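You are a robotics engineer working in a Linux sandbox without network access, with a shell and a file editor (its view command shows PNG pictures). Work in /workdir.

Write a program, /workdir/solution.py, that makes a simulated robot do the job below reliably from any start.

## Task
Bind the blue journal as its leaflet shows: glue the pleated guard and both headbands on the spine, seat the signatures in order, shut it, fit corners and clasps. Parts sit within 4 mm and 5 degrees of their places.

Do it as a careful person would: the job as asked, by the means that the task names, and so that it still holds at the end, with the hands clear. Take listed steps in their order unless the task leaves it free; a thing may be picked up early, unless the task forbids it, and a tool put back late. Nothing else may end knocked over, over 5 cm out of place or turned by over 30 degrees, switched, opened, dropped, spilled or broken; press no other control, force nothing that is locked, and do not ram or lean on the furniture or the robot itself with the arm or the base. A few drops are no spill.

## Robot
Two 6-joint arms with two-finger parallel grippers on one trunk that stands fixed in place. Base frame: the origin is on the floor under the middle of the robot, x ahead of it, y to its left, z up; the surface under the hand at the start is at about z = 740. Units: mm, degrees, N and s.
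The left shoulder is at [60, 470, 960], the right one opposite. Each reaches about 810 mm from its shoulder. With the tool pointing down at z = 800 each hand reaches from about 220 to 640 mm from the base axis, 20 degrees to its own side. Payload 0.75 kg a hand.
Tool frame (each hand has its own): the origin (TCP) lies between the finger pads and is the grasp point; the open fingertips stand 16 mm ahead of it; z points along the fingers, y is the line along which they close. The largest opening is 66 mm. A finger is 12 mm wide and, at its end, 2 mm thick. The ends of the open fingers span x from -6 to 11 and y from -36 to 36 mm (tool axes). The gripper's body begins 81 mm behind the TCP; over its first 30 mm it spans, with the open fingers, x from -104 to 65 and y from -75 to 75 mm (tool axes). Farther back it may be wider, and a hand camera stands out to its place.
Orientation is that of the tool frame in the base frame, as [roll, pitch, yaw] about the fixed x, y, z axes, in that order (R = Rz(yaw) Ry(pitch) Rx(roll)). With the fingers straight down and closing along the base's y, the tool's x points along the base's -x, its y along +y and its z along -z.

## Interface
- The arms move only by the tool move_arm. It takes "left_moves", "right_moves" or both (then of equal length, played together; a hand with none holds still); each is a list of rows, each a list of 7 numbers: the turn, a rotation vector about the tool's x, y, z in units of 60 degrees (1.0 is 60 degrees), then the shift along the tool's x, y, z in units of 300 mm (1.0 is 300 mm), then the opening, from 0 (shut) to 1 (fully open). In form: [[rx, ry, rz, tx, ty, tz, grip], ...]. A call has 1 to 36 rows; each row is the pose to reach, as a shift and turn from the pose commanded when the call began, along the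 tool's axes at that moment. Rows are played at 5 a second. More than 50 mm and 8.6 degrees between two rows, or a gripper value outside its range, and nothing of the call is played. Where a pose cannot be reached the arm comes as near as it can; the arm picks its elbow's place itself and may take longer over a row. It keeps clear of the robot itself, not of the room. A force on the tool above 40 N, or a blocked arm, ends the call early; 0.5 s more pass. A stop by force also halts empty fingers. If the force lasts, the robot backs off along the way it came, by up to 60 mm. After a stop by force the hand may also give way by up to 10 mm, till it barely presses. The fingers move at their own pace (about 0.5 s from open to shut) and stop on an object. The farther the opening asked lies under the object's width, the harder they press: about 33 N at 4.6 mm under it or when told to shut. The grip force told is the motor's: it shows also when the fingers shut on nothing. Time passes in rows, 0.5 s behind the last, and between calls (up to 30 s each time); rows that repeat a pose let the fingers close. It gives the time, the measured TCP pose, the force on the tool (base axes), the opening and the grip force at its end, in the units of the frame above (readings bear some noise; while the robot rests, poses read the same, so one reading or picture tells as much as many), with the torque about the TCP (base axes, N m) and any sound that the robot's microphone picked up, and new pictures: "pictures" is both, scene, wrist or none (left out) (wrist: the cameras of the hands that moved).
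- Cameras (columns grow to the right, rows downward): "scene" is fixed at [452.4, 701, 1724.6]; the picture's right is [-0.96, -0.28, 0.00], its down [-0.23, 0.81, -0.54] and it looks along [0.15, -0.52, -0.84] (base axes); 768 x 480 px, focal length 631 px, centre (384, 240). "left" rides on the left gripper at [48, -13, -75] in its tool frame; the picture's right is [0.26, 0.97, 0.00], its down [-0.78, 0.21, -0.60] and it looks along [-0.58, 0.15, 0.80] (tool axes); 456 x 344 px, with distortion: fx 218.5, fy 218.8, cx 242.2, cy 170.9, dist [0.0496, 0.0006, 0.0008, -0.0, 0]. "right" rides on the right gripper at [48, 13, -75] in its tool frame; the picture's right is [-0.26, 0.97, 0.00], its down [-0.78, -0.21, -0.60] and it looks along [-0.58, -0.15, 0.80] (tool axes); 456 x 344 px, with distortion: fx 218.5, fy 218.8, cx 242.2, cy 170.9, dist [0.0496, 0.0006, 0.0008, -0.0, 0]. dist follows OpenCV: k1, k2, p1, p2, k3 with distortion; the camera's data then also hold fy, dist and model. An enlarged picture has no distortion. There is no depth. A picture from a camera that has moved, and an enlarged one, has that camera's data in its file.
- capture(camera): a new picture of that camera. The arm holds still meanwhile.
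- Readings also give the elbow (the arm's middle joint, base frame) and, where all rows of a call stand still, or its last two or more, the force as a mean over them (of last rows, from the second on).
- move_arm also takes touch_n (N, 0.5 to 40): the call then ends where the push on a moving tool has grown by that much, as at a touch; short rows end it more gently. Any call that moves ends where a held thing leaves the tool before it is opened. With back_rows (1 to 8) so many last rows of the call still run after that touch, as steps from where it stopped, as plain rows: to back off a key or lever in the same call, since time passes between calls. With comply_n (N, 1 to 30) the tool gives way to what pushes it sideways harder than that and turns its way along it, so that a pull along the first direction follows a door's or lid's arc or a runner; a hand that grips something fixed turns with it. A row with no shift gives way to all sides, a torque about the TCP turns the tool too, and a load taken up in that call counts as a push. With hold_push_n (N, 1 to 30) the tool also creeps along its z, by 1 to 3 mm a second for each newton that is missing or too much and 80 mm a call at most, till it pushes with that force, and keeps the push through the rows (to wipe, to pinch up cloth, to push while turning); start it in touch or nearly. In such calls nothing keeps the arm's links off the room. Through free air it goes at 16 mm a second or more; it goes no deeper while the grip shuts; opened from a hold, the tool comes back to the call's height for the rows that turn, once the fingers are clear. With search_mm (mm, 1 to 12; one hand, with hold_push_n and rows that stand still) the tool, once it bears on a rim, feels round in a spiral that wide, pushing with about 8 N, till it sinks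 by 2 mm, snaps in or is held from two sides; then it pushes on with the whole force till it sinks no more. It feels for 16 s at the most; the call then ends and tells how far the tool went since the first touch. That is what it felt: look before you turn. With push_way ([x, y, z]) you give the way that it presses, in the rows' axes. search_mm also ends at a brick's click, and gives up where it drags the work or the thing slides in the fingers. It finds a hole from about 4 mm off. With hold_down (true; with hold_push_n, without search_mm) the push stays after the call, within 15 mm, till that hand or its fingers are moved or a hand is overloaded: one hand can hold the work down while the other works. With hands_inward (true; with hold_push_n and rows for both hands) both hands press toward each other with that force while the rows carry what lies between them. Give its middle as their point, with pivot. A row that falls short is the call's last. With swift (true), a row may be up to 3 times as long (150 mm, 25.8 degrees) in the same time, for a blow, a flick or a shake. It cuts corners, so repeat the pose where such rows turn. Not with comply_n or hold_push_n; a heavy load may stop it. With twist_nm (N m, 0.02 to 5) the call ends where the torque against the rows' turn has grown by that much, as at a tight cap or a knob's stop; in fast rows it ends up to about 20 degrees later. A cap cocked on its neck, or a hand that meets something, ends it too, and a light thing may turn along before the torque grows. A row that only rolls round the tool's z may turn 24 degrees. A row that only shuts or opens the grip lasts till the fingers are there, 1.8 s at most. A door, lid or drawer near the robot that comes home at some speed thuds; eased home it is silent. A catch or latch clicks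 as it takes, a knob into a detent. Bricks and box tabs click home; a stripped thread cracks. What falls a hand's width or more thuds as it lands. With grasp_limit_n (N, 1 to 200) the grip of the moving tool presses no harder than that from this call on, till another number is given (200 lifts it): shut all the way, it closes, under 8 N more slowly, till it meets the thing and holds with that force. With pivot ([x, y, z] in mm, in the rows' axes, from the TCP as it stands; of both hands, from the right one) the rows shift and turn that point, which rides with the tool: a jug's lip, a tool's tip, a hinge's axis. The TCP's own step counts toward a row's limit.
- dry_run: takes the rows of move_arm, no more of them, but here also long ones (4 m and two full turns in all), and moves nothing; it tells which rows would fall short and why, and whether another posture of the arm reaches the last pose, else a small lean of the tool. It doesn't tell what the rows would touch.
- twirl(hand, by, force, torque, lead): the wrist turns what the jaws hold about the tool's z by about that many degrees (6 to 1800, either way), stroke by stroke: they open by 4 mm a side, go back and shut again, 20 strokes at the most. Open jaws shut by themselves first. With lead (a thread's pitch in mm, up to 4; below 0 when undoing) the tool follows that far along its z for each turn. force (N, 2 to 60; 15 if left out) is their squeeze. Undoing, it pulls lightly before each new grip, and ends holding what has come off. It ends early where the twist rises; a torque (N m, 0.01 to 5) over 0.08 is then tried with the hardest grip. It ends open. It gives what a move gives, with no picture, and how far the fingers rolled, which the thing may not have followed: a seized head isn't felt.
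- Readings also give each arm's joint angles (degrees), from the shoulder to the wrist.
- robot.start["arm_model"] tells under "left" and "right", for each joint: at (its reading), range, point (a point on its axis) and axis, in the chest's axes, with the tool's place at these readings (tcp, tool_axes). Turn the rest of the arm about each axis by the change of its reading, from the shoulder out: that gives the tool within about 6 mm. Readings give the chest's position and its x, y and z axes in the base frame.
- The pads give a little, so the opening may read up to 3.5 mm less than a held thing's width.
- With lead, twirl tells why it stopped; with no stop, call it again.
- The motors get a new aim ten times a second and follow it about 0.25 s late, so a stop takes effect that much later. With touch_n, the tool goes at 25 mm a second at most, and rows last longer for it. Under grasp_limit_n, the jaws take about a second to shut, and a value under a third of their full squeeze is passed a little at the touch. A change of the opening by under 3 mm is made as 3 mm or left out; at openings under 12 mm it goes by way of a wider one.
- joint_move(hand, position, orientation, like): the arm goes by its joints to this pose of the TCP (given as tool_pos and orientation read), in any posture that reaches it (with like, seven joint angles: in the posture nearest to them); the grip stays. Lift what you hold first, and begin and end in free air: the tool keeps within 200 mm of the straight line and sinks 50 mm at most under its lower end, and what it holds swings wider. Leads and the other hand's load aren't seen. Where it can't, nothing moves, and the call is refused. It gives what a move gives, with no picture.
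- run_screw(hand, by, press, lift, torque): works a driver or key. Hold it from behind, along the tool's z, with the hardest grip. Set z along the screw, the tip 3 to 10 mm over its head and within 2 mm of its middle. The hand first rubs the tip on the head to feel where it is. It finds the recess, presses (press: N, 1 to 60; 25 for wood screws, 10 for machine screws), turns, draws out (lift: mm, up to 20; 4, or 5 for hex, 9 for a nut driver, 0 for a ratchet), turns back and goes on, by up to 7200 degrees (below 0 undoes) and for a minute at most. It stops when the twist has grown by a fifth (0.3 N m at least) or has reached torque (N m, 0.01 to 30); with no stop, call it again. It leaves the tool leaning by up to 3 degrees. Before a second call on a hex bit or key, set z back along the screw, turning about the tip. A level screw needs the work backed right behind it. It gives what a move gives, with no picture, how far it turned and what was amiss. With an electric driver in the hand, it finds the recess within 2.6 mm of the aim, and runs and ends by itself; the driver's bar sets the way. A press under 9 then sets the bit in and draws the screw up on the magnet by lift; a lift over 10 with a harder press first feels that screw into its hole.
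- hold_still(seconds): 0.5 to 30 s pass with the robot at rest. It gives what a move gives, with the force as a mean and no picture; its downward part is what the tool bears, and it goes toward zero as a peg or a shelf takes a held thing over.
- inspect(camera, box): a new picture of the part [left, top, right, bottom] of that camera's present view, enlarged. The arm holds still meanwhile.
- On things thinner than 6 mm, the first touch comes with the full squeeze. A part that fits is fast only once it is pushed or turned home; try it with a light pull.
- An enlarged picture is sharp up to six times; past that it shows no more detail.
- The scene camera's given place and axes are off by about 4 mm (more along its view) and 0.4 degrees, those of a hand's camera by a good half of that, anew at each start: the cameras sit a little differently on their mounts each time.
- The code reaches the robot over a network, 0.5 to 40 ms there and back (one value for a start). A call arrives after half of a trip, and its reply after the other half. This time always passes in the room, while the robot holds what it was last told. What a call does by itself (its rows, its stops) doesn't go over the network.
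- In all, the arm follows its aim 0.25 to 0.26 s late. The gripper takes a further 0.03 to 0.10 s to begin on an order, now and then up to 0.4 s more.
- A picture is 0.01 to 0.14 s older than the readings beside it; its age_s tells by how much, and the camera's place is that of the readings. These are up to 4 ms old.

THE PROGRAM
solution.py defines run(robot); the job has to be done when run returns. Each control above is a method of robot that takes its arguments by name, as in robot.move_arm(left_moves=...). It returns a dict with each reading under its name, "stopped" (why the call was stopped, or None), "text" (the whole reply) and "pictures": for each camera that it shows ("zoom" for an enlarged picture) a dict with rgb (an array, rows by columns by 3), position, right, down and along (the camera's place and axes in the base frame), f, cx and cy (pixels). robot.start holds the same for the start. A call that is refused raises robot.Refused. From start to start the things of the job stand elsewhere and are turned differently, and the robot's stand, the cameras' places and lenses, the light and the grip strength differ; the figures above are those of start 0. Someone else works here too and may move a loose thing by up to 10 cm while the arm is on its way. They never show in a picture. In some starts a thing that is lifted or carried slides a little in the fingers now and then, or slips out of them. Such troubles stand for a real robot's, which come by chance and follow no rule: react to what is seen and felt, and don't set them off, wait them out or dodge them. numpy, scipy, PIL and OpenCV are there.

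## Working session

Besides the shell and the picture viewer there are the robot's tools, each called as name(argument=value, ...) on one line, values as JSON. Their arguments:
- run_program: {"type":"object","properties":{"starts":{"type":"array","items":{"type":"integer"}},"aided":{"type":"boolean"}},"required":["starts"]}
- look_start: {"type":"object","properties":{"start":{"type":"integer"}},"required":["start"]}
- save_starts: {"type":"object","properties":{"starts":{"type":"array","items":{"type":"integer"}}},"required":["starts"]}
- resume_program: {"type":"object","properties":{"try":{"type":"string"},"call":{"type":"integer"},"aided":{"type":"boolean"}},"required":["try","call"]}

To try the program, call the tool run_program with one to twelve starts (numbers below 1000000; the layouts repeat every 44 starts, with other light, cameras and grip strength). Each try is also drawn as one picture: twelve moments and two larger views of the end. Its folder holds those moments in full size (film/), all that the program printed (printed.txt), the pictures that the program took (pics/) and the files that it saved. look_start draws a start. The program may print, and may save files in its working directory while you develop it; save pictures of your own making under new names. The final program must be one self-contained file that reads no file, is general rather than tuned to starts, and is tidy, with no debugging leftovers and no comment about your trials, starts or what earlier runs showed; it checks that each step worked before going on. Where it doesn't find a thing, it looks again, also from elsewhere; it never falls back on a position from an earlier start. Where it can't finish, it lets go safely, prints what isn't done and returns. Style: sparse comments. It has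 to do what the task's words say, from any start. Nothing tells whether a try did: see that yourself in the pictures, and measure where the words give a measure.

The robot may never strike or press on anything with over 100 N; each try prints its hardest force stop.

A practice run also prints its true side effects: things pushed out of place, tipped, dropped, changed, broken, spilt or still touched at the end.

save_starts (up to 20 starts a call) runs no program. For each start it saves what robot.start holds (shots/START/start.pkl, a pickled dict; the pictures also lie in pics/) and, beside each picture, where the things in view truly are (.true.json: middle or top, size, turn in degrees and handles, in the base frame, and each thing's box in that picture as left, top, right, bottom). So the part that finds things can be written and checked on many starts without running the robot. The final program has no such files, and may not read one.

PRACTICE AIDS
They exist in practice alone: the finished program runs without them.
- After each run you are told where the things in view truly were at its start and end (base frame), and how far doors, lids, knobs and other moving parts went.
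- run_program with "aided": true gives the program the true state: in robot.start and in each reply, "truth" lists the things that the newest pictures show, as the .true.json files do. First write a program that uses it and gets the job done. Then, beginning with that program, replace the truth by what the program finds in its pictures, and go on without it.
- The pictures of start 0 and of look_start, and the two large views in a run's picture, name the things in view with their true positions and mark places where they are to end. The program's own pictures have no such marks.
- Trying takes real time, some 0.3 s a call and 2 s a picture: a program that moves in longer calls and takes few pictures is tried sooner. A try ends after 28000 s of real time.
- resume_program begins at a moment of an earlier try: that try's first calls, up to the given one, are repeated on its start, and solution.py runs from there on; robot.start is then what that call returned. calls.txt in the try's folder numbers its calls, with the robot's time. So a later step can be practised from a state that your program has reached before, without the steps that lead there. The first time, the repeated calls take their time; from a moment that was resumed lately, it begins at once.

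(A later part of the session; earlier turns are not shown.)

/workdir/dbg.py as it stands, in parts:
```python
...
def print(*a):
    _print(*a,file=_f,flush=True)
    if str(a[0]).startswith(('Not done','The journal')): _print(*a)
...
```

```bash
cd /workdir && cat src/e_hand.py src/d_kin.py; cat lg
```

```text
# ---------------------------------------------------------------- one arm with its camera

HUB = np.array([450.0, 0.0, 800.0])
DRIFT = spread(0.8, 0.2)
SAG = np.array([0, -1.25, -0.45, 0, 0, 0])
FRICTION = np.array([0.18, 0.9, 0.25, 0.08, 0.08, 0.2])
SLACK = np.array([0.03, 0.1, 0.05, 0.05, 0.05, 0.05])
PINCH = np.array([3.85, 0, 11.0])
PLAY = np.array([0.3, 0.3, 0.3, 0.4, 0.4, 0.5])
LOWEST, HIGHEST = np.array([-170, -90, 5, -165, 16, -170]), np.array([170, 68, 170, 165, 122, 170])


class Trouble(Exception):
    pass


def picture_pose(picture):
    axes = np.array([picture['right'], picture['down'], picture['along']]).T
    return pose(picture['position'], Rotation.from_matrix(axes).as_matrix())


def between(A, B, t):
    return nudge(A, t * gap_between(B, A))


class Hand:
    """Keeps the tool's true pose from the motor readings and a running calibration."""

    def __init__(self, robot, name):
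        self.robot, self.name, self.side = robot, name, SIDE[name]
        self.tool = Frame()
        self.camera = Frame(parent=self.tool)
        self.fingers = [Body('finger', shape, parent=self.tool) for shape in FINGERS]
        self.palm = Body('palm', palm_shape(self.side), parent=self.tool)
        self.limbs = [Body('arm', LIMB), Body('arm', LIMB)]
        # Joint offsets, error of the base, and what neither explains.
        self.state = np.zeros(18)
        self.cov = np.zeros((18, 18))
        self.cov[:6, :6] = np.diag(np.square([2.0, 1.0, 1.0, 4.0, 2.0, 3.0]))
        self.cov[6:12, 6:12], self.cov[12:, 12:] = spread(7, 0.5), DRIFT
        self.leads = np.array([SAG - FRICTION, SAG + FRICTION])
        self.way, self.run, self.practised = np.zeros((3, 6), int)
        self.q = self.mate = self.held = self.held_gap = None
        self.grip, self.adrift = 1.0, True
        self.update(robot.start)
        self.camera.local = inv(self.told) @ picture_pose(robot.start['pictures'][name])
        self.goal, self.order = self.q, self.q + SAG
        self.aim = forward(self.side, self.order)[0]

    def read(self, reply):
        self.update(reply)
        self.mate.update(reply)

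    def update(self, reply):
        get = lambda key: np.array(reply[f'{self.name}_{key}'], float)
        self.reply, self.gap = reply, float(get('finger_gap'))
        self.told = pose(get('tool_pos'), Rotation.from_euler('xyz', get('orientation'), degrees=True).as_matrix())
        q = np.delete(get('joint angles'), 2)
        T, J = forward(self.side, q)
        q = q + np.linalg.solve(J.T @ J + np.eye(6), J.T @ gap_between(self.told, T))
        if self.q is not None:
            moved = np.abs(q - self.q).max()
            keep = np.exp(-moved / 25 - 0.03 * (moved > 0.08))
            self.state[12:] *= keep
            self.cov[12:] *= keep
            self.cov[:, 12:] *= keep
            self.cov[12:, 12:] += (1 - keep ** 2) * DRIFT
        self.q = q
        self.tool.T = self.true_pose(q)
        for finger, way in zip(self.fingers, (1, -1)):
            finger.local = pose(way * self.gap / 2 * Y)
        self.limbs[0].T, self.limbs[1].T = limbs(self.side, q)

    def base(self):
        return nudge(pose(HUB), self.state[6:12]) @ pose(-HUB)

    def true_pose(self, q):
        return nudge(self.base() @ forward(self.side, q + self.state[:6])[0], self.state[12:])

    def joints_for(self, T):
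        return inverse(self.side, inv(self.base()) @ nudge(T, -self.state[12:])) - self.state[:6]

    def ease(self, T):
        """How far a pose is from the ends of the arm's reach, in mm or degrees; below 0 it can't be reached."""
        q = self.joints_for(T)
        return min(598 - stretch(self.side, inv(self.base()) @ T), 2 * (q - LOWEST).min(), 2 * (HIGHEST - q).min())

    def leeway(self, T, gap):
        """How far the gripper stays from where the robot would stop it: its trunk, the arm's foot and the upper arm."""
        q = self.joints_for(T)
        p = np.vstack([apply(P, shape.corners) for shape, P in self.solids(forward(self.side, q)[0], gap)])
        foot, upper = p - shoulder(self.side), apply(inv(limbs(self.side, q)[0]), p)
        beyond = np.array([(p[:, 0] - 180, p[:, 2] - 841), (np.hypot(*foot.T[:2]) - 117, foot[:, 2] + 63),
                           (np.hypot(*upper.T[:2]) - 56, upper[:, 2] - UPPER)])
        return np.linalg.norm(beyond.clip(0), axis=1).min()

    def sensitivity(self):
        return np.hstack([forward(self.side, self.q + self.state[:6])[1], carry(self.tool.p - HUB), np.eye(6)])

    def prior(self):
        H = self.sensitivity()
        return self.true_pose(self.q), H @ self.cov @ H.T

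    def learn(self, T, cov):
        """Takes over a pose of the tool that was fitted from self.prior()."""
        H, before = self.sensitivity(), self.prior()[1]
        gain = self.cov @ H.T @ np.linalg.inv(before)
        for _ in range(3):
            self.state += gain @ gap_between(T, self.true_pose(self.q))
        self.cov = self.cov - gain @ (before - cov) @ gain.T
        self.tool.T = self.true_pose(self.q)

    def solids(self, T, gap):
        """The gripper at that pose and opening, for clearance()."""
        return [(shape, T @ pose(way * gap / 2 * Y)) for shape, way in zip(FINGERS, (1, -1))] + [(self.palm.shape, T)]

    def send(self, order):
        """A joint move; it ends more exactly than rows do and makes the commanded pose a known one."""
        aim = forward(self.side, order)[0]
        angles = Rotation.from_matrix(aim[:3, :3]).as_euler('xyz', degrees=True)
        try:
            self.read(self.robot.joint_move(hand=self.name, position=aim[:3, 3].tolist(), orientation=angles.tolist(),
                                            like=np.insert(order, 2, 0).tolist()))
        except self.robot.Refused:
            return play({self: [order]})
        self.order, self.aim, self.adrift = order, aim, False
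        return self.check()

    @property
    def dropped(self):
        return self.held is not None and self.gap < self.held_gap - 2

    def check(self, may_touch=False):
        """Whether the last call ran to its end; raises Trouble where it ended badly."""
        stopped = self.reply['stopped']
        cut = bool(stopped) or 'out of reach' in self.reply['text']
        if cut:
            self.goal, self.order, self.adrift = self.q, self.q + self.lead, True
            self.aim = forward(self.side, self.order)[0]
        if self.dropped:
            raise Trouble(f'the {self.held.name} slipped from the fingers')
        if stopped and not may_touch:
            raise Trouble(f'the {self.name} arm was stopped: {stopped}')
        return not cut

    def orders(self, path):
        """Commands for a path of joint angles; each joint is led by what sag and friction hold back in its direction."""
        last, orders = self.goal, []
        for q in path:
            going = np.abs(q - last) > SLACK
            way = np.where(going, q > last, self.way)
            self.run = np.where(way == self.way, self.run, 0) + np.abs(q - last) * going
            before, self.way, last = self.lead, way, np.where(going, q, last)
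            if not orders:
                orders.append(self.goal + 0.15 * before + 0.85 * self.lead)
            orders.append(q + self.lead)
        self.goal = path[-1]
        return orders

    @property
    def lead(self):
        return self.leads[self.way, np.arange(6)]

    def adapt(self, gain):
        """Corrects the leads by the miss of a move that ended in free air."""
        weight = np.array([1, 1, 1, 2.5, 2.5, 2.5])
        J = forward(self.side, self.q)[1] * weight[:, None] * (self.run > 0.2)
        change = np.linalg.solve(J.T @ J + 2 * np.eye(6), J.T @ (weight * gap_between(self.meant, self.tool.T)))
        change *= gain / max(np.abs(change).max(), 1)
        self.leads += 0.35 * change
        self.leads[self.way, np.arange(6)] += 0.65 * change

    def arc(self, A, B, speed=30):
        """Joint angles from A to B, by the joints."""
        a, b = self.joints_for(A), self.joints_for(B)
        n = int(max(np.linalg.norm(B[:3, 3] - A[:3, 3]) / speed, np.abs(b - a).max() / 6)) + 2
        t = np.linspace(0, 1, n + 1)[1:]
        return list(a + np.outer(0.5 * t + 0.5 * t * t * (3 - 2 * t), b - a))

    def straight(self, A, B, speed):
        """Joint angles from A to B, on a straight line."""
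        d = gap_between(B, A)
        n = int(max(np.linalg.norm(d[:3]) / speed, np.linalg.norm(d[3:]) / 5)) + 1
        return [self.joints_for(between(A, B, (k + 1) / n)) for k in range(n)]

    @property
    def meant(self):
        """Where the last motion was meant to end."""
        return self.true_pose(self.goal)

    def follow(self, path, **options):
        return play({self: self.orders(path)}, **options)

    def line(self, T, speed=12, **options):
        return self.follow(self.straight(self.meant, T, speed), **options)

    def shift(self, d, speed=12, **options):
        return self.line(pose(d) @ self.meant, speed, **options)

    def step(self, T):
        """A short, exact move; joints that turn back take up their friction first."""
        lead = self.lead
        ready, order = self.orders([self.joints_for(T)])
        if np.abs(self.lead - lead)[:3].max() > 0.6:
            self.send(ready)
        return self.send(order)

    def settle(self, T, run=-12 * Z, tolerance=0.6, tries=4):
        """Comes to T along the vector run; where it misses, it goes back and allows for the miss."""
        for _ in range(tries):
            goal = self.joints_for(T)
            way = goal - self.joints_for(pose(-run) @ T)
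            start = goal - np.where(way > 0, 1, -1) * np.maximum(np.abs(way), PLAY)
            self.follow(list(np.linspace(self.goal, start, int(np.abs(start - self.goal).max() / 0.8) + 3)[1:]))
            self.adapt(0.2)
            self.step(T)
            self.adapt(0.9 if np.abs(goal - self.practised).max() > 3 else 0.55)
            self.practised = goal
            miss = gap_between(T, self.tool.T)
            if np.linalg.norm(np.r_[miss[:3] - 0.6 * unit(run) * (miss[:3] @ unit(run)), 0.4 * miss[3:]]) < tolerance:
                break
        return miss

    def relax(self):
        """Takes the command back to where the arm stands, so that it no longer presses."""
        self.goal, self.run = self.q, np.zeros(6)
        return play({self: [self.q + self.leads.mean(0)] * 2})

    def jaws(self, gap, **options):
        self.grip = float(np.clip(gap / 66, 0, 1))
        return play({self: [self.order] * (6 if options else 3)}, **options)

    def find_mount(self):
        """Finds how the camera sits on the hand from the outline of the fingers."""
        prior = self.camera.T, spread(2.5, 0.25)
        views = [self.picture()] + [self.picture(apply(f.T, box(14, 14, (0, 16)))) for f in self.fingers]
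        search(views[:1], self.fingers, self.fingers, self.camera, prior[1])
        return refine(views, self.fingers, self.fingers, {self.camera: prior}).share()

    def picture(self, points=None, margin=8):
        """An enlarged view that holds the points, or the whole view."""
        given = self.robot.start['pictures'][self.name]
        return zoomed(self.robot, self.name, given, self.camera, points, margin)


def play(orders, **options):
    """Sends joint commands {hand: list}, all of one length, as rows; False if the robot ended the call early."""
    hands = list(orders)
    poses, last = [], np.array([h.order for h in hands])
    for step in np.stack(list(orders.values()), 1):
        d = np.array([gap_between(forward(h.side, a)[0], forward(h.side, b)[0]) for h, a, b in zip(hands, step, last)])
        n = int(max(np.linalg.norm(d[:, :3], axis=1).max() / 42, np.linalg.norm(d[:, 3:], axis=1).max() / 7.5,
                    np.abs(step - last).max() / 9)) + 1
        poses += [[forward(h.side, q)[0] for h, q in zip(hands, last + (step - last) * (k + 1) / n)] for k in range(n)]
        last = step
    for part in np.array_split(np.array(poses), (len(poses) + 21) // 22):
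        rows = {h.name + '_moves': [[*(rotvec(D[:3, :3]) / 60).tolist(), *(D[:3, 3] / 300).tolist(), h.grip]
                                    for D in inv(h.aim) @ part[:, k]] for k, h in enumerate(hands)}
        hands[0].read(hands[0].robot.move_arm(**rows, **options))
        for k, h in enumerate(hands):
            h.aim, h.order = part[-1, k], last[k]
        if not all([h.check('touch_n' in options) for h in hands]):
            return False
    return True


def zoomed(robot, name, given, camera, points, margin):
    size = np.array(given['rgb'].shape[1::-1], float)
    middle, half = size / 2, size / 2
    if points is not None:
        v = apply(inv(camera.T), points)
        uv = np.array([given['cx'], given['cy']]) + given['f'] * v[:, :2] / np.maximum(v[:, 2:], 20)
        low, high = np.clip(uv.min(0) - margin, 0, size), np.clip(uv.max(0) + margin, 0, size)
        half = size / 2 * np.clip(((high - low) / size).max(), 1 / 6, 1)
        middle = np.clip((low + high) / 2, half, size - half)
    box_ = [int(round(a)) for a in (*(middle - half), *(middle + half))]
    return View(robot.inspect(camera=name, box=box_)['pictures']['zoom'], camera)


# ---------------------------------------------------------------- arm kinematics

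UPPER, CRANK, FORE, REACH = 305.8, 11.22, 300.0, 199.7
SIDE = {'left': 1, 'right': -1}


def shoulder(side):
    return np.array([60.0, 470.0 * side, 960.0])


def limbs(side, q):
    """The poses of the upper arm and the forearm."""
    waist = rot(-side * q[0] * Z)
    upper = pose(shoulder(side), waist @ rot((q[1] + CRANK) * Y))
    return upper, pose(apply(upper, UPPER * Z), waist @ rot((q[1] + q[2]) * Y))


def forward(side, q):
    """The tool's pose, and its nudge per degree of each of the six joints."""
    (s, waist), (elbow, fore) = ((T[:3, 3], T[:3, :3]) for T in limbs(side, q))
    wrist = elbow + fore[:, 2] * FORE
    rolled = fore @ rot(-side * q[3] * Z)
    R = rolled @ rot(q[4] * Y) @ rot(-side * q[5] * Z)
    p = wrist + R[:, 2] * REACH
    axes = np.array([-side * Z, waist[:, 1], waist[:, 1], -side * fore[:, 2], rolled[:, 1], -side * R[:, 2]])
    arms = np.radians(p - np.array([s, s, elbow, wrist, wrist, wrist]))
    return pose(p, R), np.c_[np.cross(axes, arms), axes].T


def stretch(side, T):
    return np.linalg.norm(T[:3, 3] - T[:3, 2] * REACH - shoulder(side))


def inverse(side, T):
    d = T[:3, 3] - T[:3, 2] * REACH - shoulder(side)
    r = min(np.linalg.norm(d), UPPER + FORE - 0.01)
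    around, fall = np.degrees([np.arctan2(d[1], d[0]), np.arccos(d[2] / np.linalg.norm(d))])
    a, b = np.degrees(np.arccos([(UPPER ** 2 + r * r - FORE ** 2) / (2 * UPPER * r),
                                 (FORE ** 2 + r * r - UPPER ** 2) / (2 * FORE * r)]))
    M = (rot(around * Z) @ rot((fall + b) * Y)).T @ T[:3, :3]
    roll, bend, spin = np.degrees([np.arctan2(M[1, 2], M[0, 2]), np.arccos(np.clip(M[2, 2], -1, 1)),
                                   np.arctan2(M[2, 1], -M[2, 0])])
    return np.array([-side * around, fall - a - CRANK, a + b + CRANK, -side * roll, bend, -side * spin])
#!/bin/bash
# lg START [grep-regex] [width] [from-regex] [to-regex]: the newest log of that start
d=$(ls -d /workdir/runs/*_start$1 | tail -1); sed -n "/${4:-.}/,/${5:-ZZZZ}/p" $d/log.txt | grep -vE '^  >> [0-9]+ [a-z_]+  stops so far' | sed -E 's/ ?\(the readings are from.*//; s/; the commanded pose.*//; s/-0\.0/0/g; s/([ [])0\.0/\10/g; s/\.00\b//g' | grep -E "${2:-.}" | cut -c1-${3:-200}
```

```bash
cd /workdir && head -5 runs/072_start1142/calls.txt | cut -c1-200; grep -n 'grasp_limit' runs/072_start1142/calls.txt | cut -c1-160 | head -30; ./lg 1142 '^==|fitted|letgo|take ' 200 | head -40; cat dbg.py | head -120
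```

```text
1 0.1 s inspect
2 0.1 s inspect
3 0.1 s inspect
4 0.2 s inspect
5 0.2 s inspect
== 0 finding the binding board call 0 clock 0 cpu 0
== 1 tidying the parts call 19 clock 13 cpu 3
  take end=[0.3 -1.1 1.2 -0.2 0.1 0.1] gap=6.80 what=headband est=[461.9 -282.2 753.4][19.7 -0.1] true=[463.0 -283.0 754.0]y72T20
  take end=[0.1 -0.9 -0.2 -0.3 -0.1 -0.2] gap=35 what=headband est=[276.1 -210.0 744.0][-10.9 -89.2] true=[278.0 -210.0 744.0]y-96T90
== 2 laying out guard and headbands call 103 clock 139 cpu 27
  take end=[0.3 0 -0.1 -0.2 0 0.1] gap=35 what=headband est=[362.8 -282.5 755.9][0 0] true=[365.0 -283.0 756.0]y-90T0
  take end=[1.4 0.6 1.0 0.2 -0.2 -0.2] gap=14.30 what=headband est=[353.8 -362.1 752.0][45.9 77.4] true=[356.0 -361.0 752.0]y60T90
  take end=[1.5 -0.3 1.0 0 -0.1 -0.3] gap=35 what=headband est=[363.5 -98.4 778.0][78.2 -44.5] true=[364.0 -98.0 778.0]y-29T90
== 3 the pleated guard call 257 clock 358 cpu 65
  take end=[0.3 -0.5 0.9 0.2 0.1 -0.2] gap=32.30 what=bottle est=[429.3 -336.5 812.7][-1.0 -0.6] true=[432.0 -337.0 813.0]y-90T1
  take end=[1.5 1.2 1.7 0.4 -0.3 0.1] gap=36.70 what=guard est=[388.9 -188.1 757.4][0 0] true=[392.0 -188.0 758.0]y-88T0
  letgo miss=[-0.6 0.1 4.8 -0.1 -0.3 0] age=132.40 what=guard est=[364.4 -1.9 788.5][-0.1 -0.3] true=[366.0 -2.0 788.0]y-90T0
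  fitted share=0.73 mm=0.83 degrees=0.19 what=guard est=[364.3 -1.8 783.8][0.2 -0.1] true=[366.0 -2.0 783.0]y-90T0
== 4 a headband call 451 clock 566 cpu 85
  take end=[0.3 -0.1 0.7 0 0.2 -0.1] gap=32.30 what=bottle est=[429.8 -337.2 812.8][0 0] true=[432.0 -337.0 813.0]y-90T0
  take end=[1.5 -0.5 1.0 0.1 -0.2 0] gap=35 what=headband est=[361.9 -97.5 781.7][0 -0.2] true=[364.0 -97.0 782.0]y90T0
  letgo miss=[0.8 0.2 4.8 -0.1 0.1 0.1] age=115.90 what=headband est=[445.7 -1.4 787.0][-0.1 0] true=[447.0 -1.0 787.0]y-90T0
  fitted share=0.69 mm=1.21 degrees=0.58 what=headband est=[446.1 -1.3 781.7][-0.2 0.1] true=[448.0 -2.0 782.0]y-90T0
== 5 a headband call 605 clock 740 cpu 106
  take end=[1.3 1.0 1.5 0.5 -0.2 -0.2] gap=35 what=headband est=[454.0 -261.3 755.9][0 0] true=[456.0 -260.0 756.0]y-30T0
  letgo miss=[-0.9 0.2 4.4 0.1 0 -0.1] age=130.90 what=headband est=[283.6 -1.3 786.5][0.1 -0.1] true=[285.0 -1.0 787.0]y90T0
  fitted share=0.69 mm=1.38 degrees=0.25 what=headband est=[283.3 -1.0 781.6][-0.2 0] true=[285.0 -1.0 782.0]y90T0
== 6 the red signature call 654 clock 792 cpu 113
  take end=[-0.3 -0.4 0.2 0 0 0] gap=4 what=signature est=[355.3 272.7 800.5][0.4 0] true=[357.0 272.0 800.0]y-90T0
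== 7 the yellow signature call 713 clock 864 cpu 120
  take end=[-0.3 -0.5 1.0 0 0.1 0.1] gap=4 what=signature est=[355.5 197.1 800.5][0.1 0] true=[357.0 197.0 800.0]y-90T0
== 8 the green signature call 764 clock 914 cpu 126
  take end=[-0.1 0.1 0.5 0 -0.1 0] gap=4 what=signature est=[355.7 349.0 800.5][0.2 0] true=[357.0 348.0 800.0]y-90T0
== 9 the blue signature call 814 clock 964 cpu 132
  take end=[-0.1 -0.4 1.1 0.2 0.1 -0.1] gap=4 what=signature est=[356.0 235.1 800.5][0.2 0] true=[357.0 234.0 800.0]y-90T0
== 10 the purple signature call 866 clock 1016 cpu 138
  take end=[0.4 -0.7 0.4 -0.1 -0.1 0.3] gap=4 what=signature est=[355.4 307.4 800.5][2.7 0] true=[357.0 308.0 800.0]y-90T3
== 11 shutting the front board call 922 clock 1088 cpu 144
== 12 shutting the back board call 941 clock 1122 cpu 146
== 13 a clasp call 960 clock 1156 cpu 148
  take end=[0.7 -0.3 0.6 0 -0.1 0.2] gap=57.90 what=clasp est=[269.5 -201.8 759.8][0 0] true=[272.0 -202.0 760.0]y-86T0
  letgo miss=[0.6 1.5 2.4 0.3 -0.2 -0.1] age=0 what=clasp est=[396.8 1.9 881.6][0.3 -0.3] true=[399.0 1.0 882.0]y91T1
  fitted share=0.78 mm=1.31 degrees=0.35 what=clasp est=[396.6 1.7 879.5][-0.2 -0.3] true=[399.0 1.0 879.0]y91T0 true [89.7, 91.2]
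== 14 a clasp call 1023 clock 1233 cpu 155
  take end=[0.7 0 0.5 0 -0.1 0.3] gap=57.90 what=clasp est=[219.6 -201.5 759.8][0 0] true=[222.0 -202.0 760.0]y-95T0


import pickle, time, io, traceback, os
np.set_printoptions(precision=2,suppress=True,linewidth=190)
DOWNS=[];LOG=[];TAG=['0'];_f=open('log.txt','w');_print=print
def print(*a):
    _print(*a,file=_f,flush=True)
    if str(a[0]).startswith(('Not done','The journal')): _print(*a)
def jpg(rgb,q=93): return cv2.imencode('.jpg',rgb,[1,q])[1]
def overlay(v,edges):
    im=cv2.resize(v.rgb,None,fx=1.5,fy=1.5,interpolation=cv2.INTER_CUBIC) if v.size[0]<600 else v.rgb.copy();S=im.shape[1]/v.size[0]
    for e in edges:
        if e.view is v:
            for (a,b),w in zip(v.project(e.points())[0],e.match(1.0)[1]): cv2.circle(im,(int(((a+.5)*S-.5)*16),int(((b+.5)*S-.5)*16)),16,(0,255,0) if w>.5 else (255,0,255),-1,cv2.LINE_AA,4)
    return im
def keep(name,v,b,edges=None,**k):
    LOG.append(dict(name=f'{len(LOG)}:{TAG[0]}:{name}',pic=dict(jpg=jpg(v.rgb),f=v.f,cx=v.centre[0]+.5,cy=v.centre[1]+.5),cam=v.camera.T.copy(),shown=jpg(overlay(v,edges),80) if edges else None,world=[(x.name,x.T.copy()) for x in b.everything()],**k))
def dump(): pickle.dump(LOG,open('log.pkl','wb'))
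def f6(d): return '['+' '.join(f'{a:.1f}' for a in d)+']'
def fmt(x): return x if isinstance(x,str) else f6(x) if np.ndim(x) else f'{x:.2f}'
def brief(b,p):
    T=inv(b.board.T)@p.T
    return f"{p.name} {f6(apply(T,p.shape.middle))} y{np.degrees(np.arctan2(T[1,1],T[0,1]))%180:.0f} T{np.degrees(np.arccos(min(T[2,2],1))):.0f}"
def _note(self,kind,v,hand=None,**k):
    if kind=='locate':
        if k['share']<.62 or np.abs(k['d'][:3]).max()>5: print('  loc',len(LOG),hand.name,round(k['share'],2),int(k['n']),f6(k['d']))
        if k['share']<=.5: keep('lost',v,self)
    elif kind=='down':
        h=self.left;m=k['miss']
        if h.held in self.signatures:
            c=min(([w*73,0,0] for w in(1,-1)),key=lambda c:apply(h.meant@h.held.local,c)[2]);m=np.r_[m[0],apply(h.held.T,c)-apply(h.meant@h.held.local,c)]
        DOWNS.append(m)
    elif kind=='look':
        keep(kind,v,self,k['fit'].edges)
        if k['last']: print(f'  look{len(LOG)-1}',round(k['fit'].share(),2),*[f"| {f.name} {k['fit'].share(f):.2f} {f6(gap_between(f.local,k['was'][f]))}" if isinstance(f,Body) else '| tool '+f6(gap_between(f.T,T)) for f,(T,c) in k['priors'].items()])
    elif kind in('lead','second'):
        es=outline([v],[k['part']],self.things());[e.measure(4) for e in es];keep(kind,v,self,es,spot=k['spot']);print(' ',kind,len(LOG)-1,f"{k['score']:.2f}",f6(k['spot'][:2]),brief(self,k['part']))
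    else:
        p=k.pop('part',None)
        if DOWNS: print('  down',*['%.0f:%.1f,%.1f,%.1f'%tuple(d) for d in DOWNS]);DOWNS.clear()
        if p:
            k['what']=p.name.split()[-1]
            near=[t for t in LATEST if p.name.split()[-1] in t['name'] and np.linalg.norm(t['centre']-p.middle)<25]
            if near:
                t=min(near,key=lambda t:np.linalg.norm(t['centre']-p.middle));k['est']=f"{f6(p.middle)}{f6(rotvec(p.R@rot(-heading(p.T)*Z))[:2])}";k['true']=f"{f6(t['centre'])}y{t['yaw']:.0f}T{t['tilt']}"
        print(' ',kind,*[f'{a}={fmt(x)}' for a,x in k.items()],*(['true',[TRUE[n]['now'] for n in sorted(TRUE)[::-1]]] if TRUE and int(TAG[0])>10 and kind in('cover','square','fitted') else []))
        if v is not None: keep(kind,v,self)
Bench.note=_note
def alltruth(robot):
    out=[]
    for c in('scene','left','right'):
        for t in robot.capture(camera=c).get('truth',[]):
            if not any(t['name']==u['name'] and np.abs(np.subtract(t['centre'],u['centre'])).max()<2 for u in out): out.append(t)
    return out
TRUE={};LATEST=[];DRAG=[0];_drag=Job.drag
def _dragging(b,g):
    DRAG[0]=1
    try: _drag(b,g)
    finally: DRAG[0]=0;TRUE.clear()
Job.drag=_dragging
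_jaws=Hand.jaws
def _jw(h,gap,**o):
    T=h.tool.T;was=h.grip;r=_jaws(h,gap,**o)
    if was==0: print('  opened',f6(gap_between(h.tool.T,T)))
    return r
Hand.jaws=_jw
class Proxy:
    def __init__(s,robot,n=0): s.r=robot;s.n=n;s.start=robot.start;s.Refused=robot.Refused
    def __getattr__(s,k):
        f=getattr(s.r,k)
        def g(**a):
            try: out=f(**a)
            except s.Refused as e: print('  >> REFUSED',k,str(e)[:200]);raise
            s.n+=1
            if out.get('truth'): LATEST[:]=out['truth']
            for t in out.get('truth',[]):
                if 'pivot' in t:
                    o=TRUE.get(t['name']);TRUE[t['name']]=t
                    if o and t['name']=='case front board' and np.abs(np.subtract(o['pivot'],t['pivot'])).max()>4 and not DRAG[0]: print('  >> CASE MOVED',s.n,k,o['pivot'],t['pivot'])
            extra=[x for x in out['text'].split('\n') if x and not x.startswith(('left','right','chest','clock','picture','zoom','stops so far'))] if k in('move_arm','joint_move','hold_still') else []
            if extra or out.get('stopped'): print('  >>',s.n,k,out.get('stopped') or '',' / '.join(extra)[:200])
            return out
        return g
def _shapes():
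    d={k:v for k,v in globals().items() if isinstance(v,Shape)};d.update({'s'+k:v for k,v in SIGNATURES.items()});d.update(f0=FINGERS[0],f1=FINGERS[1]);return d
def save(b,name,**extra):
    names={id(v):k for k,v in _shapes().items()};names[id(b.robot)]='robot';f=io.BytesIO()
    class P(pickle.Pickler):
        def persistent_id(s,o):
            if isinstance(o,type) and o.__name__ in globals() and globals()[o.__name__] is o and o.__module__==Frame.__module__: return 'class:'+o.__name__
            return names.get(id(o))
    st={k:v for k,v in b.robot.start.items() if k!='truth'};st['pictures']={c:{**p,'rgb':np.zeros(p['rgb'].shape[:2]+(0,))} for c,p in st['pictures'].items()}
    for h in b.hands: h.reply={k:v for k,v in h.reply.items() if k not in('pictures','truth')}
    P(f).dump((b.__dict__,st,b.robot.n,extra));open(f'ck_{name}.pkl','wb').write(f.getvalue())
def load(robot,path):
    p=Proxy(robot);d=_shapes();d['robot']=p
    class U(pickle.Unpickler):
        def persistent_load(s,k): return globals()[k[6:]] if k.startswith('class:') else d[k]
    b=object.__new__(Job);b.__dict__,p.start,p.n,extra=U(open('/workdir/runs/'+path,'rb')).load();b.left.read(robot.start) if 'left_tool_pos' in robot.start else 0;return b
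_steps=Job.steps;FIRST=[0];LAST=[99]
def _logged(b):
    def wrap(k,name,step):
        def go():
            TAG[0]=str(k);save(b,f'{k}_{b.robot.n}');print(f"== {k} {name} call {b.robot.n} clock {b.left.reply['clock']:.0f} cpu {time.process_time():.0f}")
            try: step()
            except Trouble as e: print('  at',' < '.join(f'{x.name}:{x.lineno}' for x in traceback.extract_tb(e.__traceback__)[:0:-1][:6]));keep('trouble',b.scene_view(),b);raise
            if k==1: print('  parts',*[brief(b,p)+';' for p in b.parts if p.shape in LOOSE])
        return go
    return [(n,wrap(k,n,s)) for k,(n,s) in enumerate(_steps(b))][FIRST[0]:LAST[0]+1]
Job.steps=_logged
def verdict(b):
    """true end state relative to the case"""
    T=alltruth(b.robot);pickle.dump(T,open('truth.pkl','wb'))
    for t in T: print('  T',t['name'],t['centre'],t.get('yaw'),t.get('tilt'),t.get('now',''))
def finish(b):
    try:
        b.work();print(f"== end clock {b.left.reply['clock']:.0f} cpu {time.process_time():.0f}")
        keep('end',b.scene_view(apply(b.spine.T,box(90,40,(0,120)))),b)
        if AIDED[0]: verdict(b)
    except Exception: print(traceback.format_exc());raise
```

```bash
cd /workdir && cat src/g_find.py src/c_models.py
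```

```text
# ---------------------------------------------------------------- finding the loose parts

UPRIGHT, ON_SIDE, UPTURNED = np.eye(3), rot(90 * Y), rot(180 * Y)
LOOSE = {GUARD: ('pleated guard', 1), BAND: ('headband', 2), CLASP: ('clasp', 2)}
FACES = {GUARD: [(UPRIGHT, 180)], BAND: [(UPRIGHT, 180), (ON_SIDE, 360)], CLASP: [(UPRIGHT, 180), (ON_SIDE, 360)]}
TILTS = np.array([rot((a, b, 0)) for a, b in product(range(-32, 33), repeat=2)
                  if 0 < np.hypot(a, b) <= 32 and (a * b == 0 or a % 8 == b % 8 == 0)])
# Pleats and stripes repeat by this much, so a fit may be off by one of them.
REPEAT = {GUARD: PITCH, BAND: 4.4}
# Where the right hand looks for loose parts: the spot on the binding board, distance, dip and direction.
OUTLOOKS = [((10, -280), 380, 65, 0), ((-130, -260), 340, 78, 0), ((-130, -20), 340, 70, 30), ((140, -280), 280, 60, 45),
            ((-90, -370), 260, 88, 0), ((60, -380), 260, 60, -35), ((190, -130), 300, 60, 30), ((0, -60), 330, 60, 45),
            ((-110, -330), 260, 60, 60), ((-110, 150), 380, 55, 60)]
SURE = 0.63
BARE = ('wood', 'mat', 'block', 'cream', 'lining')


def on_deck(p, margin=0):
    return (np.abs(p[..., 0] + 20) < 142 - margin) & (np.abs(p[..., 1]) < 390 - margin)


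def tipping(T):
    """The turn by which a lying part is off the level."""
    up = T[:3, np.abs(T[2, :3]).argmax()]
    return unit(np.cross(Z, up * np.sign(up[2]))) * np.degrees(np.arccos(min(abs(up[2]), 1)))


def lying(part, mm, degrees):
    """How unsure the pose of a lying part is: it slides and turns on what bears it, and rocks if it is tipped over an edge."""
    tilt = tipping(part.T)
    tipped = np.linalg.norm(tilt) > 2
    rock = np.r_[0, 0, 0, unit(tilt) * degrees / 40] * tipped
    cov = turned(spread((mm, mm, mm / (4 if tipped else 40)), (0.03, 0.03, degrees)), rot(tilt)) + np.outer(rock, rock)
    reach = carry(part.p - part.middle)
    return reach @ cov @ reach.T


class Chart:
    """A view laid out on a level grid over the binding board, to tell parts by their colours."""

    def __init__(self, view, world, board, middle, reach, step, wood=None):
        x, y = np.meshgrid(*(np.arange(m - r, m + r, step) for m, r in zip(middle, reach)))
        self.view, self.step, self.points = view, step, np.dstack([x, y, np.full_like(x, DECK + 8)])
        p = apply(board.T, self.points)
        self.uv, depth = view.project(p)
        seen, stuff = view.inside(self.uv, 1) & (depth > 20) & (np.linalg.norm(p - view.camera.p, axis=-1) < 520), np.full(x.shape, -1)
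        stuff[seen] = view.cast(world, self.uv[seen])[2]
        self.bare, self.mat = (cv2.erode(np.uint8(np.isin(stuff, [STUFF.index(name) for name in names])), np.ones((3, 3), np.uint8))
                               for names in (BARE, ['mat']))
        colour, deck = np.log(view.sample(self.uv) + 14), stuff == STUFF.index('wood')
        self.wood = np.median(colour[deck], 0) if wood is None and deck.any() else wood
        wood = np.log(COLOUR['wood']) if self.wood is None else self.wood
        red, green, blue = (colour - wood).transpose(2, 0, 1)
        pink = red + blue - 2 * green
        around = cv2.medianBlur(np.uint8(45 * np.maximum(colour * deck[..., None], wood)), 2 * int(30 / step) + 1) / 45
        glare = deck & (colour > around + [-0.02, 0.03, 0.23]).all(-1)
        self.cues = {BAND: pink > 0.24, CLASP: (pink < -0.19) & (red - green > -0.22) | glare,
                     GUARD: (blue - red > 0.08) & (red - green > -0.17) & (red < -0.35)}
        self.cloth = (blue - red > 0.15) & (red > -0.3)
        self.pale = (pink > 0.14) & (red > -0.8) | self.cloth & (self.mat > 0)

    def hints(self, shape):
        """Spots that have the colours of that kind of part while nothing known stands there."""
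        least, usual = {BAND: (4, 35), CLASP: (20, 130), GUARD: (120, 650)}[shape]
        _, _, stats, middles = cv2.connectedComponentsWithStats(self.bare * (self.pale if shape is BAND else self.cues[shape]))
        blobs = [(abs(np.log(area / usual)), k) for k, area in enumerate(stats[:, 4]) if k and least <= area < 4 * usual]
        return [self.points[0, 0] + self.step * np.r_[middles[k], 0] for _, k in sorted(blobs)[:5]]

    def single_out(self, shape):
        """Keeps to the patch of the part's colour that is largest and nearest the middle; an upturned headband shows its cloth."""
        self.patches = []
        for cue in self.cues[shape], self.cloth:
            mask = cv2.morphologyEx(cue * self.bare, cv2.MORPH_CLOSE, np.ones((5, 5), np.uint8))
            n, labels, stats, middles = cv2.connectedComponentsWithStats(mask)
            off = np.linalg.norm(middles / len(mask) - 0.5, axis=1)
            best = 1 + np.argmax(stats[1:, 4] * np.exp(-(off[1:] / 0.2) ** 2)) if n > 1 else -1
            self.patches.append((labels == best) & (self.bare > 0))
        return self

    def cells(self, part):
        """The cells that the telling bits of the part would cover, and the patch of their colour."""
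        stuff, upturned = self.view.cast([part], self.uv.reshape(-1, 2))[2].reshape(self.bare.shape), bool(part.R[2, 2] < -0.7)
        return (stuff >= 0) & ((stuff == STUFF.index('cloth')) == upturned) & (self.bare > 0), self.patches[upturned]

    def overlap(self, part):
        covered, patch = self.cells(part)
        return (2 * (covered & patch).sum() + 10) / (covered.sum() + patch.sum() + 20)

    def offset(self, part):
        """The shift (board frame) that would bring the part onto the patch."""
        covered, patch = self.cells(part)
        return self.points[patch].mean(0) - self.points[covered].mean(0) if covered.any() and patch.any() else np.zeros(3)


class Finder(Bench):
    def ground(self, p):
        """The height of what lies under points (board frame)."""
        case = apply(inv(self.board.T), np.vstack([c.corners for c in self.covers]))
        on_case = ((p[..., :2] > case.min(0)[:2]) & (p[..., :2] < case.max(0)[:2])).all(-1)
        return np.where(on_case, 0, np.where(on_deck(p), DECK, MAT))

    def rests(self, shape, spot, R):
        """The ways for a part to lie with its middle about over the spot: flat, or tipped over an edge (board frame)."""
        under = (shape.probes - shape.middle) @ R.T
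        under = under[under[:, 2] < under[:, 2].min() + 3]
        sides = ConvexHull(under[:, :2]).equations
        under = under[(under[:, :2] @ sides[:, :2].T + sides[:, 2]).max(1) > -1.2]
        under = under[np.argsort(under[:, 2])]
        under, spot, ways = under[np.unique(under[:, :2] // 1.5, axis=0, return_index=True)[1]], spot * [1, 1, 0], {}
        shifts = np.vstack([np.zeros(3), box(2.5, 2.5, 0)[::2]])
        for shift, ground in zip(shifts, self.ground(under + spot + shifts[:, None])):
            high, low = ground.max(), ground.min()
            borne = under[ground == high, :2]
            flat = (borne.min(0) < 0).all() and (borne.max(0) > 0).all()
            if (flat, high) not in ways:
                tilt, height = UPRIGHT, high - ((shape.corners - shape.middle) @ R[2]).min()
                if not flat:
                    p = under @ TILTS.transpose(0, 2, 1) + spot + shift
                    foot, prop = (low - p[..., 2]).max(1), np.where(self.ground(p) == high, high - p[..., 2], -99).max(1)
                    k = np.argmin(np.maximum(foot, prop) + 2 * np.abs(foot - prop))
                    tilt, height = TILTS[k], max(foot[k], prop[k])
                ways[flat, high] = pose(spot + height * Z - tilt @ R @ shape.middle, tilt @ R)
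        return ways

    def resting(self, shape, spot, R):
        return next(iter(self.rests(shape, spot, R).values()))

    def guesses(self, chart, part, spot, faces):
        """Level poses of the part near the spot that would cover the chart's patch."""
        shape = part.shape
        for face, turn in faces:
            found = []
            for R in (rot(yaw * Z) @ face for yaw in range(0, turn, 5 if shape is GUARD else 10)):
                part.local = pose([*spot[:2], DECK + 8] - R @ shape.middle, R)
                for _ in range(2):
                    part.local = pose(chart.offset(part)) @ part.local
                found.append((chart.overlap(part), part.local))
            yield from (local for _, local in sorted(found, key=lambda option: -option[0])[:3])

    def lays(self, shape, view, local):
        """The ways for a part to rest so that the view shows it about as at that pose."""
        eye, R, ways = apply(inv(self.board.T), view.camera.p), rot(-tipping(local)) @ local[:3, :3], {}
        ray = apply(local, shape.middle) - eye
        for height in np.ptp(shape.corners @ R[2]) / 2 + np.r_[MAT:DECK + 1, 0]:
            for way, rest in self.rests(shape, eye + ray * (height - eye[2]) / ray[2], R).items():
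                miss = abs(apply(rest, shape.middle)[2] - height)
                if miss < ways.get(way, (1.2,))[0]:
                    ways[way] = miss, rest
        return [rest for _, rest in ways.values()]

    def near_edge(self, part):
        return np.ptp(self.ground(apply(part.local, part.shape.probes) + box(3, 3, 0)[:, None])) > 0

    def identify(self, charts, part, spot):
        """Lays the part where it fits the charts best near the spot; gives how well that is."""
        world, views = self.things(), [chart.view for chart in charts]
        earlier = {view.camera: (view.camera.T, spread(1.5, 0.01)) for view in views[:-1]}

        def tried(local, doubt):
            part.local = local
            search(views, [part], world, part, lying(part, doubt, min(2 + 2 * doubt, 6)), 700)
            fit = refine(views, [part], world, {part: (self.board.T @ local, lying(part, 2 + doubt, 6)), **earlier})
            whole = sum(e.weight.sum() * e.spacing for e in outline(views, [part], [], margin=-1e4))
            score = fit.share() * min(fit.length()[1] / (0.6 * whole + 1), 1)
            score = score ** 0.75 * np.mean([chart.overlap(part) for chart in charts]) ** 0.25
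            for camera, (T, _) in earlier.items():
                camera.T = T
            return score, part.local, fit.cov[part] + 0.2 / len(views) ** 2 * lying(part, 2, 6)

        shape, rank = part.shape, lambda options: sorted(options, key=lambda option: -option[0])
        lying_on = lambda faces: [tried(rest, doubt) for chart in charts for local in self.guesses(chart, part, spot, faces)
                                  for rest in self.lays(shape, chart.view, local) for doubt in (0.4, 1 + shape.radius / 20)]
        found = rank(lying_on(FACES[shape]))
        if shape is BAND and not any(score > 0.5 for score, _, _ in found):
            found = rank(found + lying_on([(UPTURNED, 180)]))
        shifts = {way * REPEAT.get(shape, 0) for way in (0, 1, -1)}
        found = rank(tried(rest, 0.5) for score, local, _ in found[:3] if score > 0.3 for shift in shifts
                     for rest in self.lays(shape, views[-1], local @ pose(shift * Y)))
        if not found:
            return 0
        score, part.local, cov = found[0]
        part.cov, part.play = (turned(c, self.board.R.T) for c in (cov, lying(part, 0.3, 0.3)))
        return score

    def of(self, shape):
        return [part for part in self.parts if part.shape is shape]

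    def missing(self, shapes=LOOSE):
        return [shape for shape in shapes if len(self.of(shape)) < LOOSE[shape][1]]

    def settled(self, part):
        """Whether the part lies flat on the binding board, so that it rides along."""
        p = apply(inv(self.board.T), part.corners)
        return p[:, 2].min() > DECK - 1.5 and on_deck(p, -20).all() and on_deck(p.mean(0), 4)

    def doubt(self, part):
        """A loose part will be sought anew; another one will be looked for round where it was."""
        if part.shape in LOOSE and (part.parent is self.board or part.middle[2] < LEVEL + 60):
            self.parts.remove(part)
        else:
            part.cov = part.cov + 100 * part.play

    def look(self, hands, things=(), spots=None):
        """Also notices loose parts that are no longer where they lay."""
        fit = super().look(hands, things, spots)
        for part in self.things(things):
            if part.shape in LOOSE and part.parent is self.board and fit.length(part)[1] > 90 and fit.share(part) < 0.3 * fit.share():
                self.note('GONE', None, part=part, share=fit.share(part), n=fit.length(part)[1])
                self.doubt(part)
        return fit

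    def close_up(self, hand, shape, spot, wood):
        reach = shape.radius + 14
        view = hand.picture(apply(self.board.T, spot + box(reach, reach, 8)))
        view.camera, view.blinds = Frame(view.camera.T), [Body(b.name, b.shape, b.T) for b in self.arms() + [self.trunk]]
        level = spot + (spot - apply(inv(self.board.T), view.camera.p)) * (spot[2] - DECK - 8) / (view.camera.p[2] - LEVEL - spot[2])
        return Chart(view, self.things() + view.blinds, self.board, level, (reach, reach), reach / 36, wood).single_out(shape)

    def spot_parts(self, hand):
        """Adds the missing parts that the hand sees; a doubtful one gets a second look from the side."""
        view, leads = self.look([hand]).views[0], []
        whole = Chart(view, self.everything() + [self.trunk], self.board, (30, -15), (260, 455), 3)
        for shape in self.missing():
            sure = len(self.of(shape))
            for spot in whole.hints(shape):
                if sure < LOOSE[shape][1]:
                    part, chart = Body(LOOSE[shape][0], shape, parent=self.board), self.close_up(hand, shape, spot, whole.wood)
                    score = self.identify([chart], part, spot)
                    self.note('lead', chart.view, hand, part=part, score=score, spot=spot)
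                    leads.append((score, part, chart))
                    sure += score > SURE
        for score, part, chart in sorted(leads, key=lambda lead: -lead[0]):
            spot = apply(part.local, part.shape.middle)
            known = any((np.abs(apply(inv(other.T), part.middle) - other.shape.middle) < other.shape.high - other.shape.middle + 2).all()
                        for other in self.parts)
            if known or score < 0.4 or not self.missing([part.shape]):
                continue
            found, first = score > SURE, (part.local, part.cov, part.play)
            if not found or self.near_edge(part):
                around = np.vstack([np.zeros(3), 12 * np.array([X, -X, Y, -Y])])
                seen_from = np.degrees(np.arctan2(*(part.middle - chart.view.camera.p)[1::-1]))
                sides = sorted((70, -45, 15), key=lambda yaw: -min(abs(yaw - seen_from), 70))
                poses = (self.viewpoint(hand, part.middle + 6 * Z, 200 + part.shape.radius, 52, yaw, around=around) for yaw in sides)
                if any(T is not None and self.get_to(hand, T) for T in poses):
                    self.look([hand])
                    second = self.close_up(hand, part.shape, spot, whole.wood)
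                    again = self.identify([chart, second], part, spot)
                    self.note('second', second.view, hand, part=part, score=again, spot=spot)
                    found = again > 0.47 or score > SURE + 0.1
                    if again <= 0.47:
                        part.local, part.cov, part.play = first
            if found:
                self.parts.append(part)

    def survey(self, shapes=LOOSE):
        """Looks from one place after the other till all parts of these kinds are known."""
        hand = self.right
        for spot, distance, dip, yaw in OUTLOOKS:
            T = self.viewpoint(hand, apply(self.board.T, [*spot, DECK + 10]), distance, dip, yaw) if self.missing(shapes) else None
            if T is not None and self.get_to(hand, T):
                if not hand.held and hand.grip < 1:
                    hand.jaws(66)
                self.spot_parts(hand)

    def read_rack(self, signatures):
        """Sorts the signatures into the rack's slots by the colours of their tabs."""
        hand = self.left
        T = self.viewpoint(hand, apply(self.board.T, [-10, RACK[2] - 30, 75]), 260, 62, -15)
        if T is None:
            raise Trouble('the rack cannot be seen')
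        self.travel(hand, T)
        self.look([hand])
        view = hand.picture(np.vstack([s.corners[s.corners[:, 2] > LEVEL + 50] for s in signatures]))
        patch = np.array(list(product((-5, 0, 5), range(-8, 9, 2), (96, 100, 104)))) + [-10, 0, DECK]
        cost = np.zeros((len(ORDER), len(RACK)))
        for (i, colour), (j, y) in product(enumerate(ORDER), enumerate(RACK)):
            seen = tone(view.sample(view.project(apply(self.board.T, patch + [TAB[colour], y, 0]))[0][None])[0])
            cost[i, j] = np.percentile(np.linalg.norm((seen - tone(COLOUR[colour]))[:, 1:], axis=1), 15)
        for signature, j in zip(signatures, linear_sum_assignment(cost)[1]):
            signature.local = signature.origin = pose([-10, RACK[j], DECK])
        self.note('rack', view, hand, slots=linear_sum_assignment(cost)[1], cost=cost.min(1), next=np.sort(cost, 1)[:, 1])


# ---------------------------------------------------------------- the parts (mm)

def box(x, y, z):
    return np.array([(a, b, c) for a in span(x) for b in span(y) for c in span(z)], float)


def span(a):
    return (-a, a) if np.isscalar(a) else a


def prism(profile, axis, ends):
    return np.array([np.insert(np.array(p, float), axis, e) for p in profile for e in span(ends)])


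def drum(radii, heights, centre=(0, 0)):
    turn = np.arange(20) * np.pi / 10
    return np.array([(centre[0] + r * np.cos(a), centre[1] + r * np.sin(a), z)
                     for r, z in zip(np.broadcast_to(radii, len(heights)), heights) for a in turn])


def cover_shape(label):
    """The hinge is the x axis; the open cover lies along +y with its inner face at z = 0."""
    solids = [(box(85, (0, 112), (-4, 0)), 'navy'), (box(80.3, (3, 107.5), (0, 0.1)), 'cream')]
    solids += [(box((x - 11, x + 11), (90.5, 112.3), (-4.3, 0.3)), 'brown') for x in (-32, 32)]
    if label:
        solids.append((box(33.2, (25.1, 75), (0.1, 0.2)), 'green', 0.5))
    return Shape(solids, 1)


def signature_shape(colour):
    tab = TAB[colour]
    return Shape([(prism([(-1, 0), (1, 0), (1.85, 3), (1.85, 90), (-1.85, 90), (-1.85, 3)], 0, 73), 'paper'),
                  (box((tab - 10, tab + 10), 2.4, (81, 105)), colour, 2)])


def palm_shape(side):
    """The gripper's body, its two cameras and the wrist."""
    sizes = [((-26, 24), 75, (-105, -81)), ((-36, 24), 30, (-160, -100)), ((-104, -30), 26, (-140, -88)),
             ((24, 65), (-1 * side, -25 * side), (-100, -72)), ((40, 76), (-1 * side, -25 * side), (-141, -100)),
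             (26, 30, (-230, -150))]
    return Shape([(box(*size), 'black', 0) for size in sizes])


# The binding board's origin is the top of the spine where the case lies in the middle of its block.
LEVEL, DECK, MAT = 774.0, -26.0, -34.0
RACK, STANDS, HOLDER = (198, 236, 274, 312, 350), (-285, -345), (65, -335)
ORDER = ('red', 'yellow', 'green', 'blue', 'purple')
TAB = {colour: 24 * (k - 2) for k, colour in enumerate(ORDER)}
PITCH = 7.2

TABLE = Shape([(box((-208, 600), 900, (MAT - 30, MAT)), 'mat', 0)])
BOARD = Shape([(box((-162, 122), 390, (-32, DECK)), 'wood', 0.5), (box(95, 100, (DECK, -4)), 'block', 0.5),
               (drum(24, (DECK, 20), HOLDER), 'cork', 0.5)]
              + [(box((-60, 40), (y + 3 * w, y + 9 * w), (DECK, -4.5)), 'cork', 0.3) for y in RACK for w in (1, -1)]
              + [(box((-140, -50), (y - 2, y + 2), (DECK, 14)), 'steel') for y in STANDS], 1)
SPINE = Shape([(box(85, 23, (-4, 0)), 'navy'), (box(83.4, 21.1, (0, 0.1)), 'lining')], 1)
FRONT, BACK = cover_shape(True), cover_shape(False)
SIGNATURES = {colour: signature_shape(colour) for colour in ORDER}
GUARD = Shape([(box(75.5, 18.7, (0, 2)), 'grey')] + [(box((73.7 * w, 75.5 * w), 18.7, (0, 15)), 'grey', 3) for w in (1, -1)]
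              + [(prism([(y - 0.7, 0), (y + 0.7, 0), (y + 0.7, 15.2), (y, 19.2), (y - 0.7, 15.2)], 0, 75.5), 'grey')
                 for y in PITCH * (np.arange(6) - 2.5)])
BAND = Shape([(box(4, 17.9, (0.85, 11.35)), 'cloth'), (box(3.2, 17.2, (0, 1)), 'cloth', 0),
              (prism([(x * w, z) for w in (1, -1) for x, z in ((4, 11.35), (4, 12), (3.24, 14.35), (1.24, 15.8))], 1, 18), 'stripe')]
             + [(box(3.99, (17.7 * w, 17.89 * w), (0.86, 11.3)), 'cloth', 1.5) for w in (1, -1)])
CLASP = Shape([(box(7.9, 28.9, (0, 1.4)), 'brass'), (drum((4.5, 4.5, 2.7), (1.4, 2.4, 4.4)), 'brass', 0)]
              + [(prism(np.array(leg) * [w, 1], 0, 7.9), 'brass') for w in (1, -1)
                 for leg in ([(28.9, 0), (27.5, 0), (27.5, -14.9), (28.9, -14.9)],
                             [(28.9, -14.9), (27.5, -14.9), (29.1, -19.3), (29.9, -19.3)])])
CORNER = Shape([(box((-24, 1.6), 3.42, (0, 1.2)), 'brass'), (box((0, 1.6), 3.42, (-24, 0)), 'brass')]
               + [(np.array([(x, w * (y - t), z) for t in (0, 1) for x, y, z in
                             ((0, 3.42, 0), (-24, 3.42, 0), (-22, 3.6, -4), (-2, 4.5, -24), (-0.5, 4.5, -24))]), 'brass')
                  for w in (1, -1)])
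BOTTLE = Shape([(drum((10, 17, 17), (31, 37, 105)), 'white'), (drum(9.5, (17, 31)), 'green'), (drum((1.3, 3.7), (0, 17)), 'green')])

TRUNK = Shape([(box((-200, 150), 600, (600, 835)), 'black', 0)], 50)
LIMB = Shape([(box(48, 48, (-40, 335)), 'black', 0)])
BLADE = np.array([(8.7, -0.1, 16), (-1, -0.1, 16), (8.7, 2.15, 16), (-1, 2.15, 16), (18, 4.5, -30), (18, 22.3, -30),
                  (-26.6, 7.05, -55), (-26.6, 22, -55)])
HEEL = np.array([(x, y, z) for x, z in ((16, -30), (27.5, -46), (27.5, -53), (20, -59), (20, -81), (-24, -81), (-24, -52))
                 for y in (1.6 - z / 10, 26)])
FINGERS = [Shape([(BLADE * [1, way, 1], 'black'), (HEEL * [1, way, 1], 'black', 0)]) for way in (1, -1)]
```

```bash
cd /workdir && cat > solution.py <<'EOF'
import numpy as np, cv2
def run(robot):
    for c in ('scene','left','right'):
        r=robot.capture(camera=c)
        for t in r.get('truth',[]):
            if any(w in t['name'] for w in ('band','guard','case')): print(c,{k:v for k,v in t.items() if k in('name','centre','yaw','tilt','pivot','box')})
        if c=='scene':
            b=[t for t in r['truth'] if 'guard' in t['name']][0]
            p=r['pictures']['scene'];d=np.array(b['centre'])-p['position'];u=p['cx']+p['f']*(d@p['right'])/(d@p['along']);v=p['cy']+p['f']*(d@p['down'])/(d@p['along'])
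            z=robot.inspect(camera='scene',box=[int(u-64),int(v-40),int(u+64),int(v+40)])['pictures']['zoom']['rgb'];cv2.imwrite('z.png',z[...,::-1])
EOF
```

```text
(no output)
```

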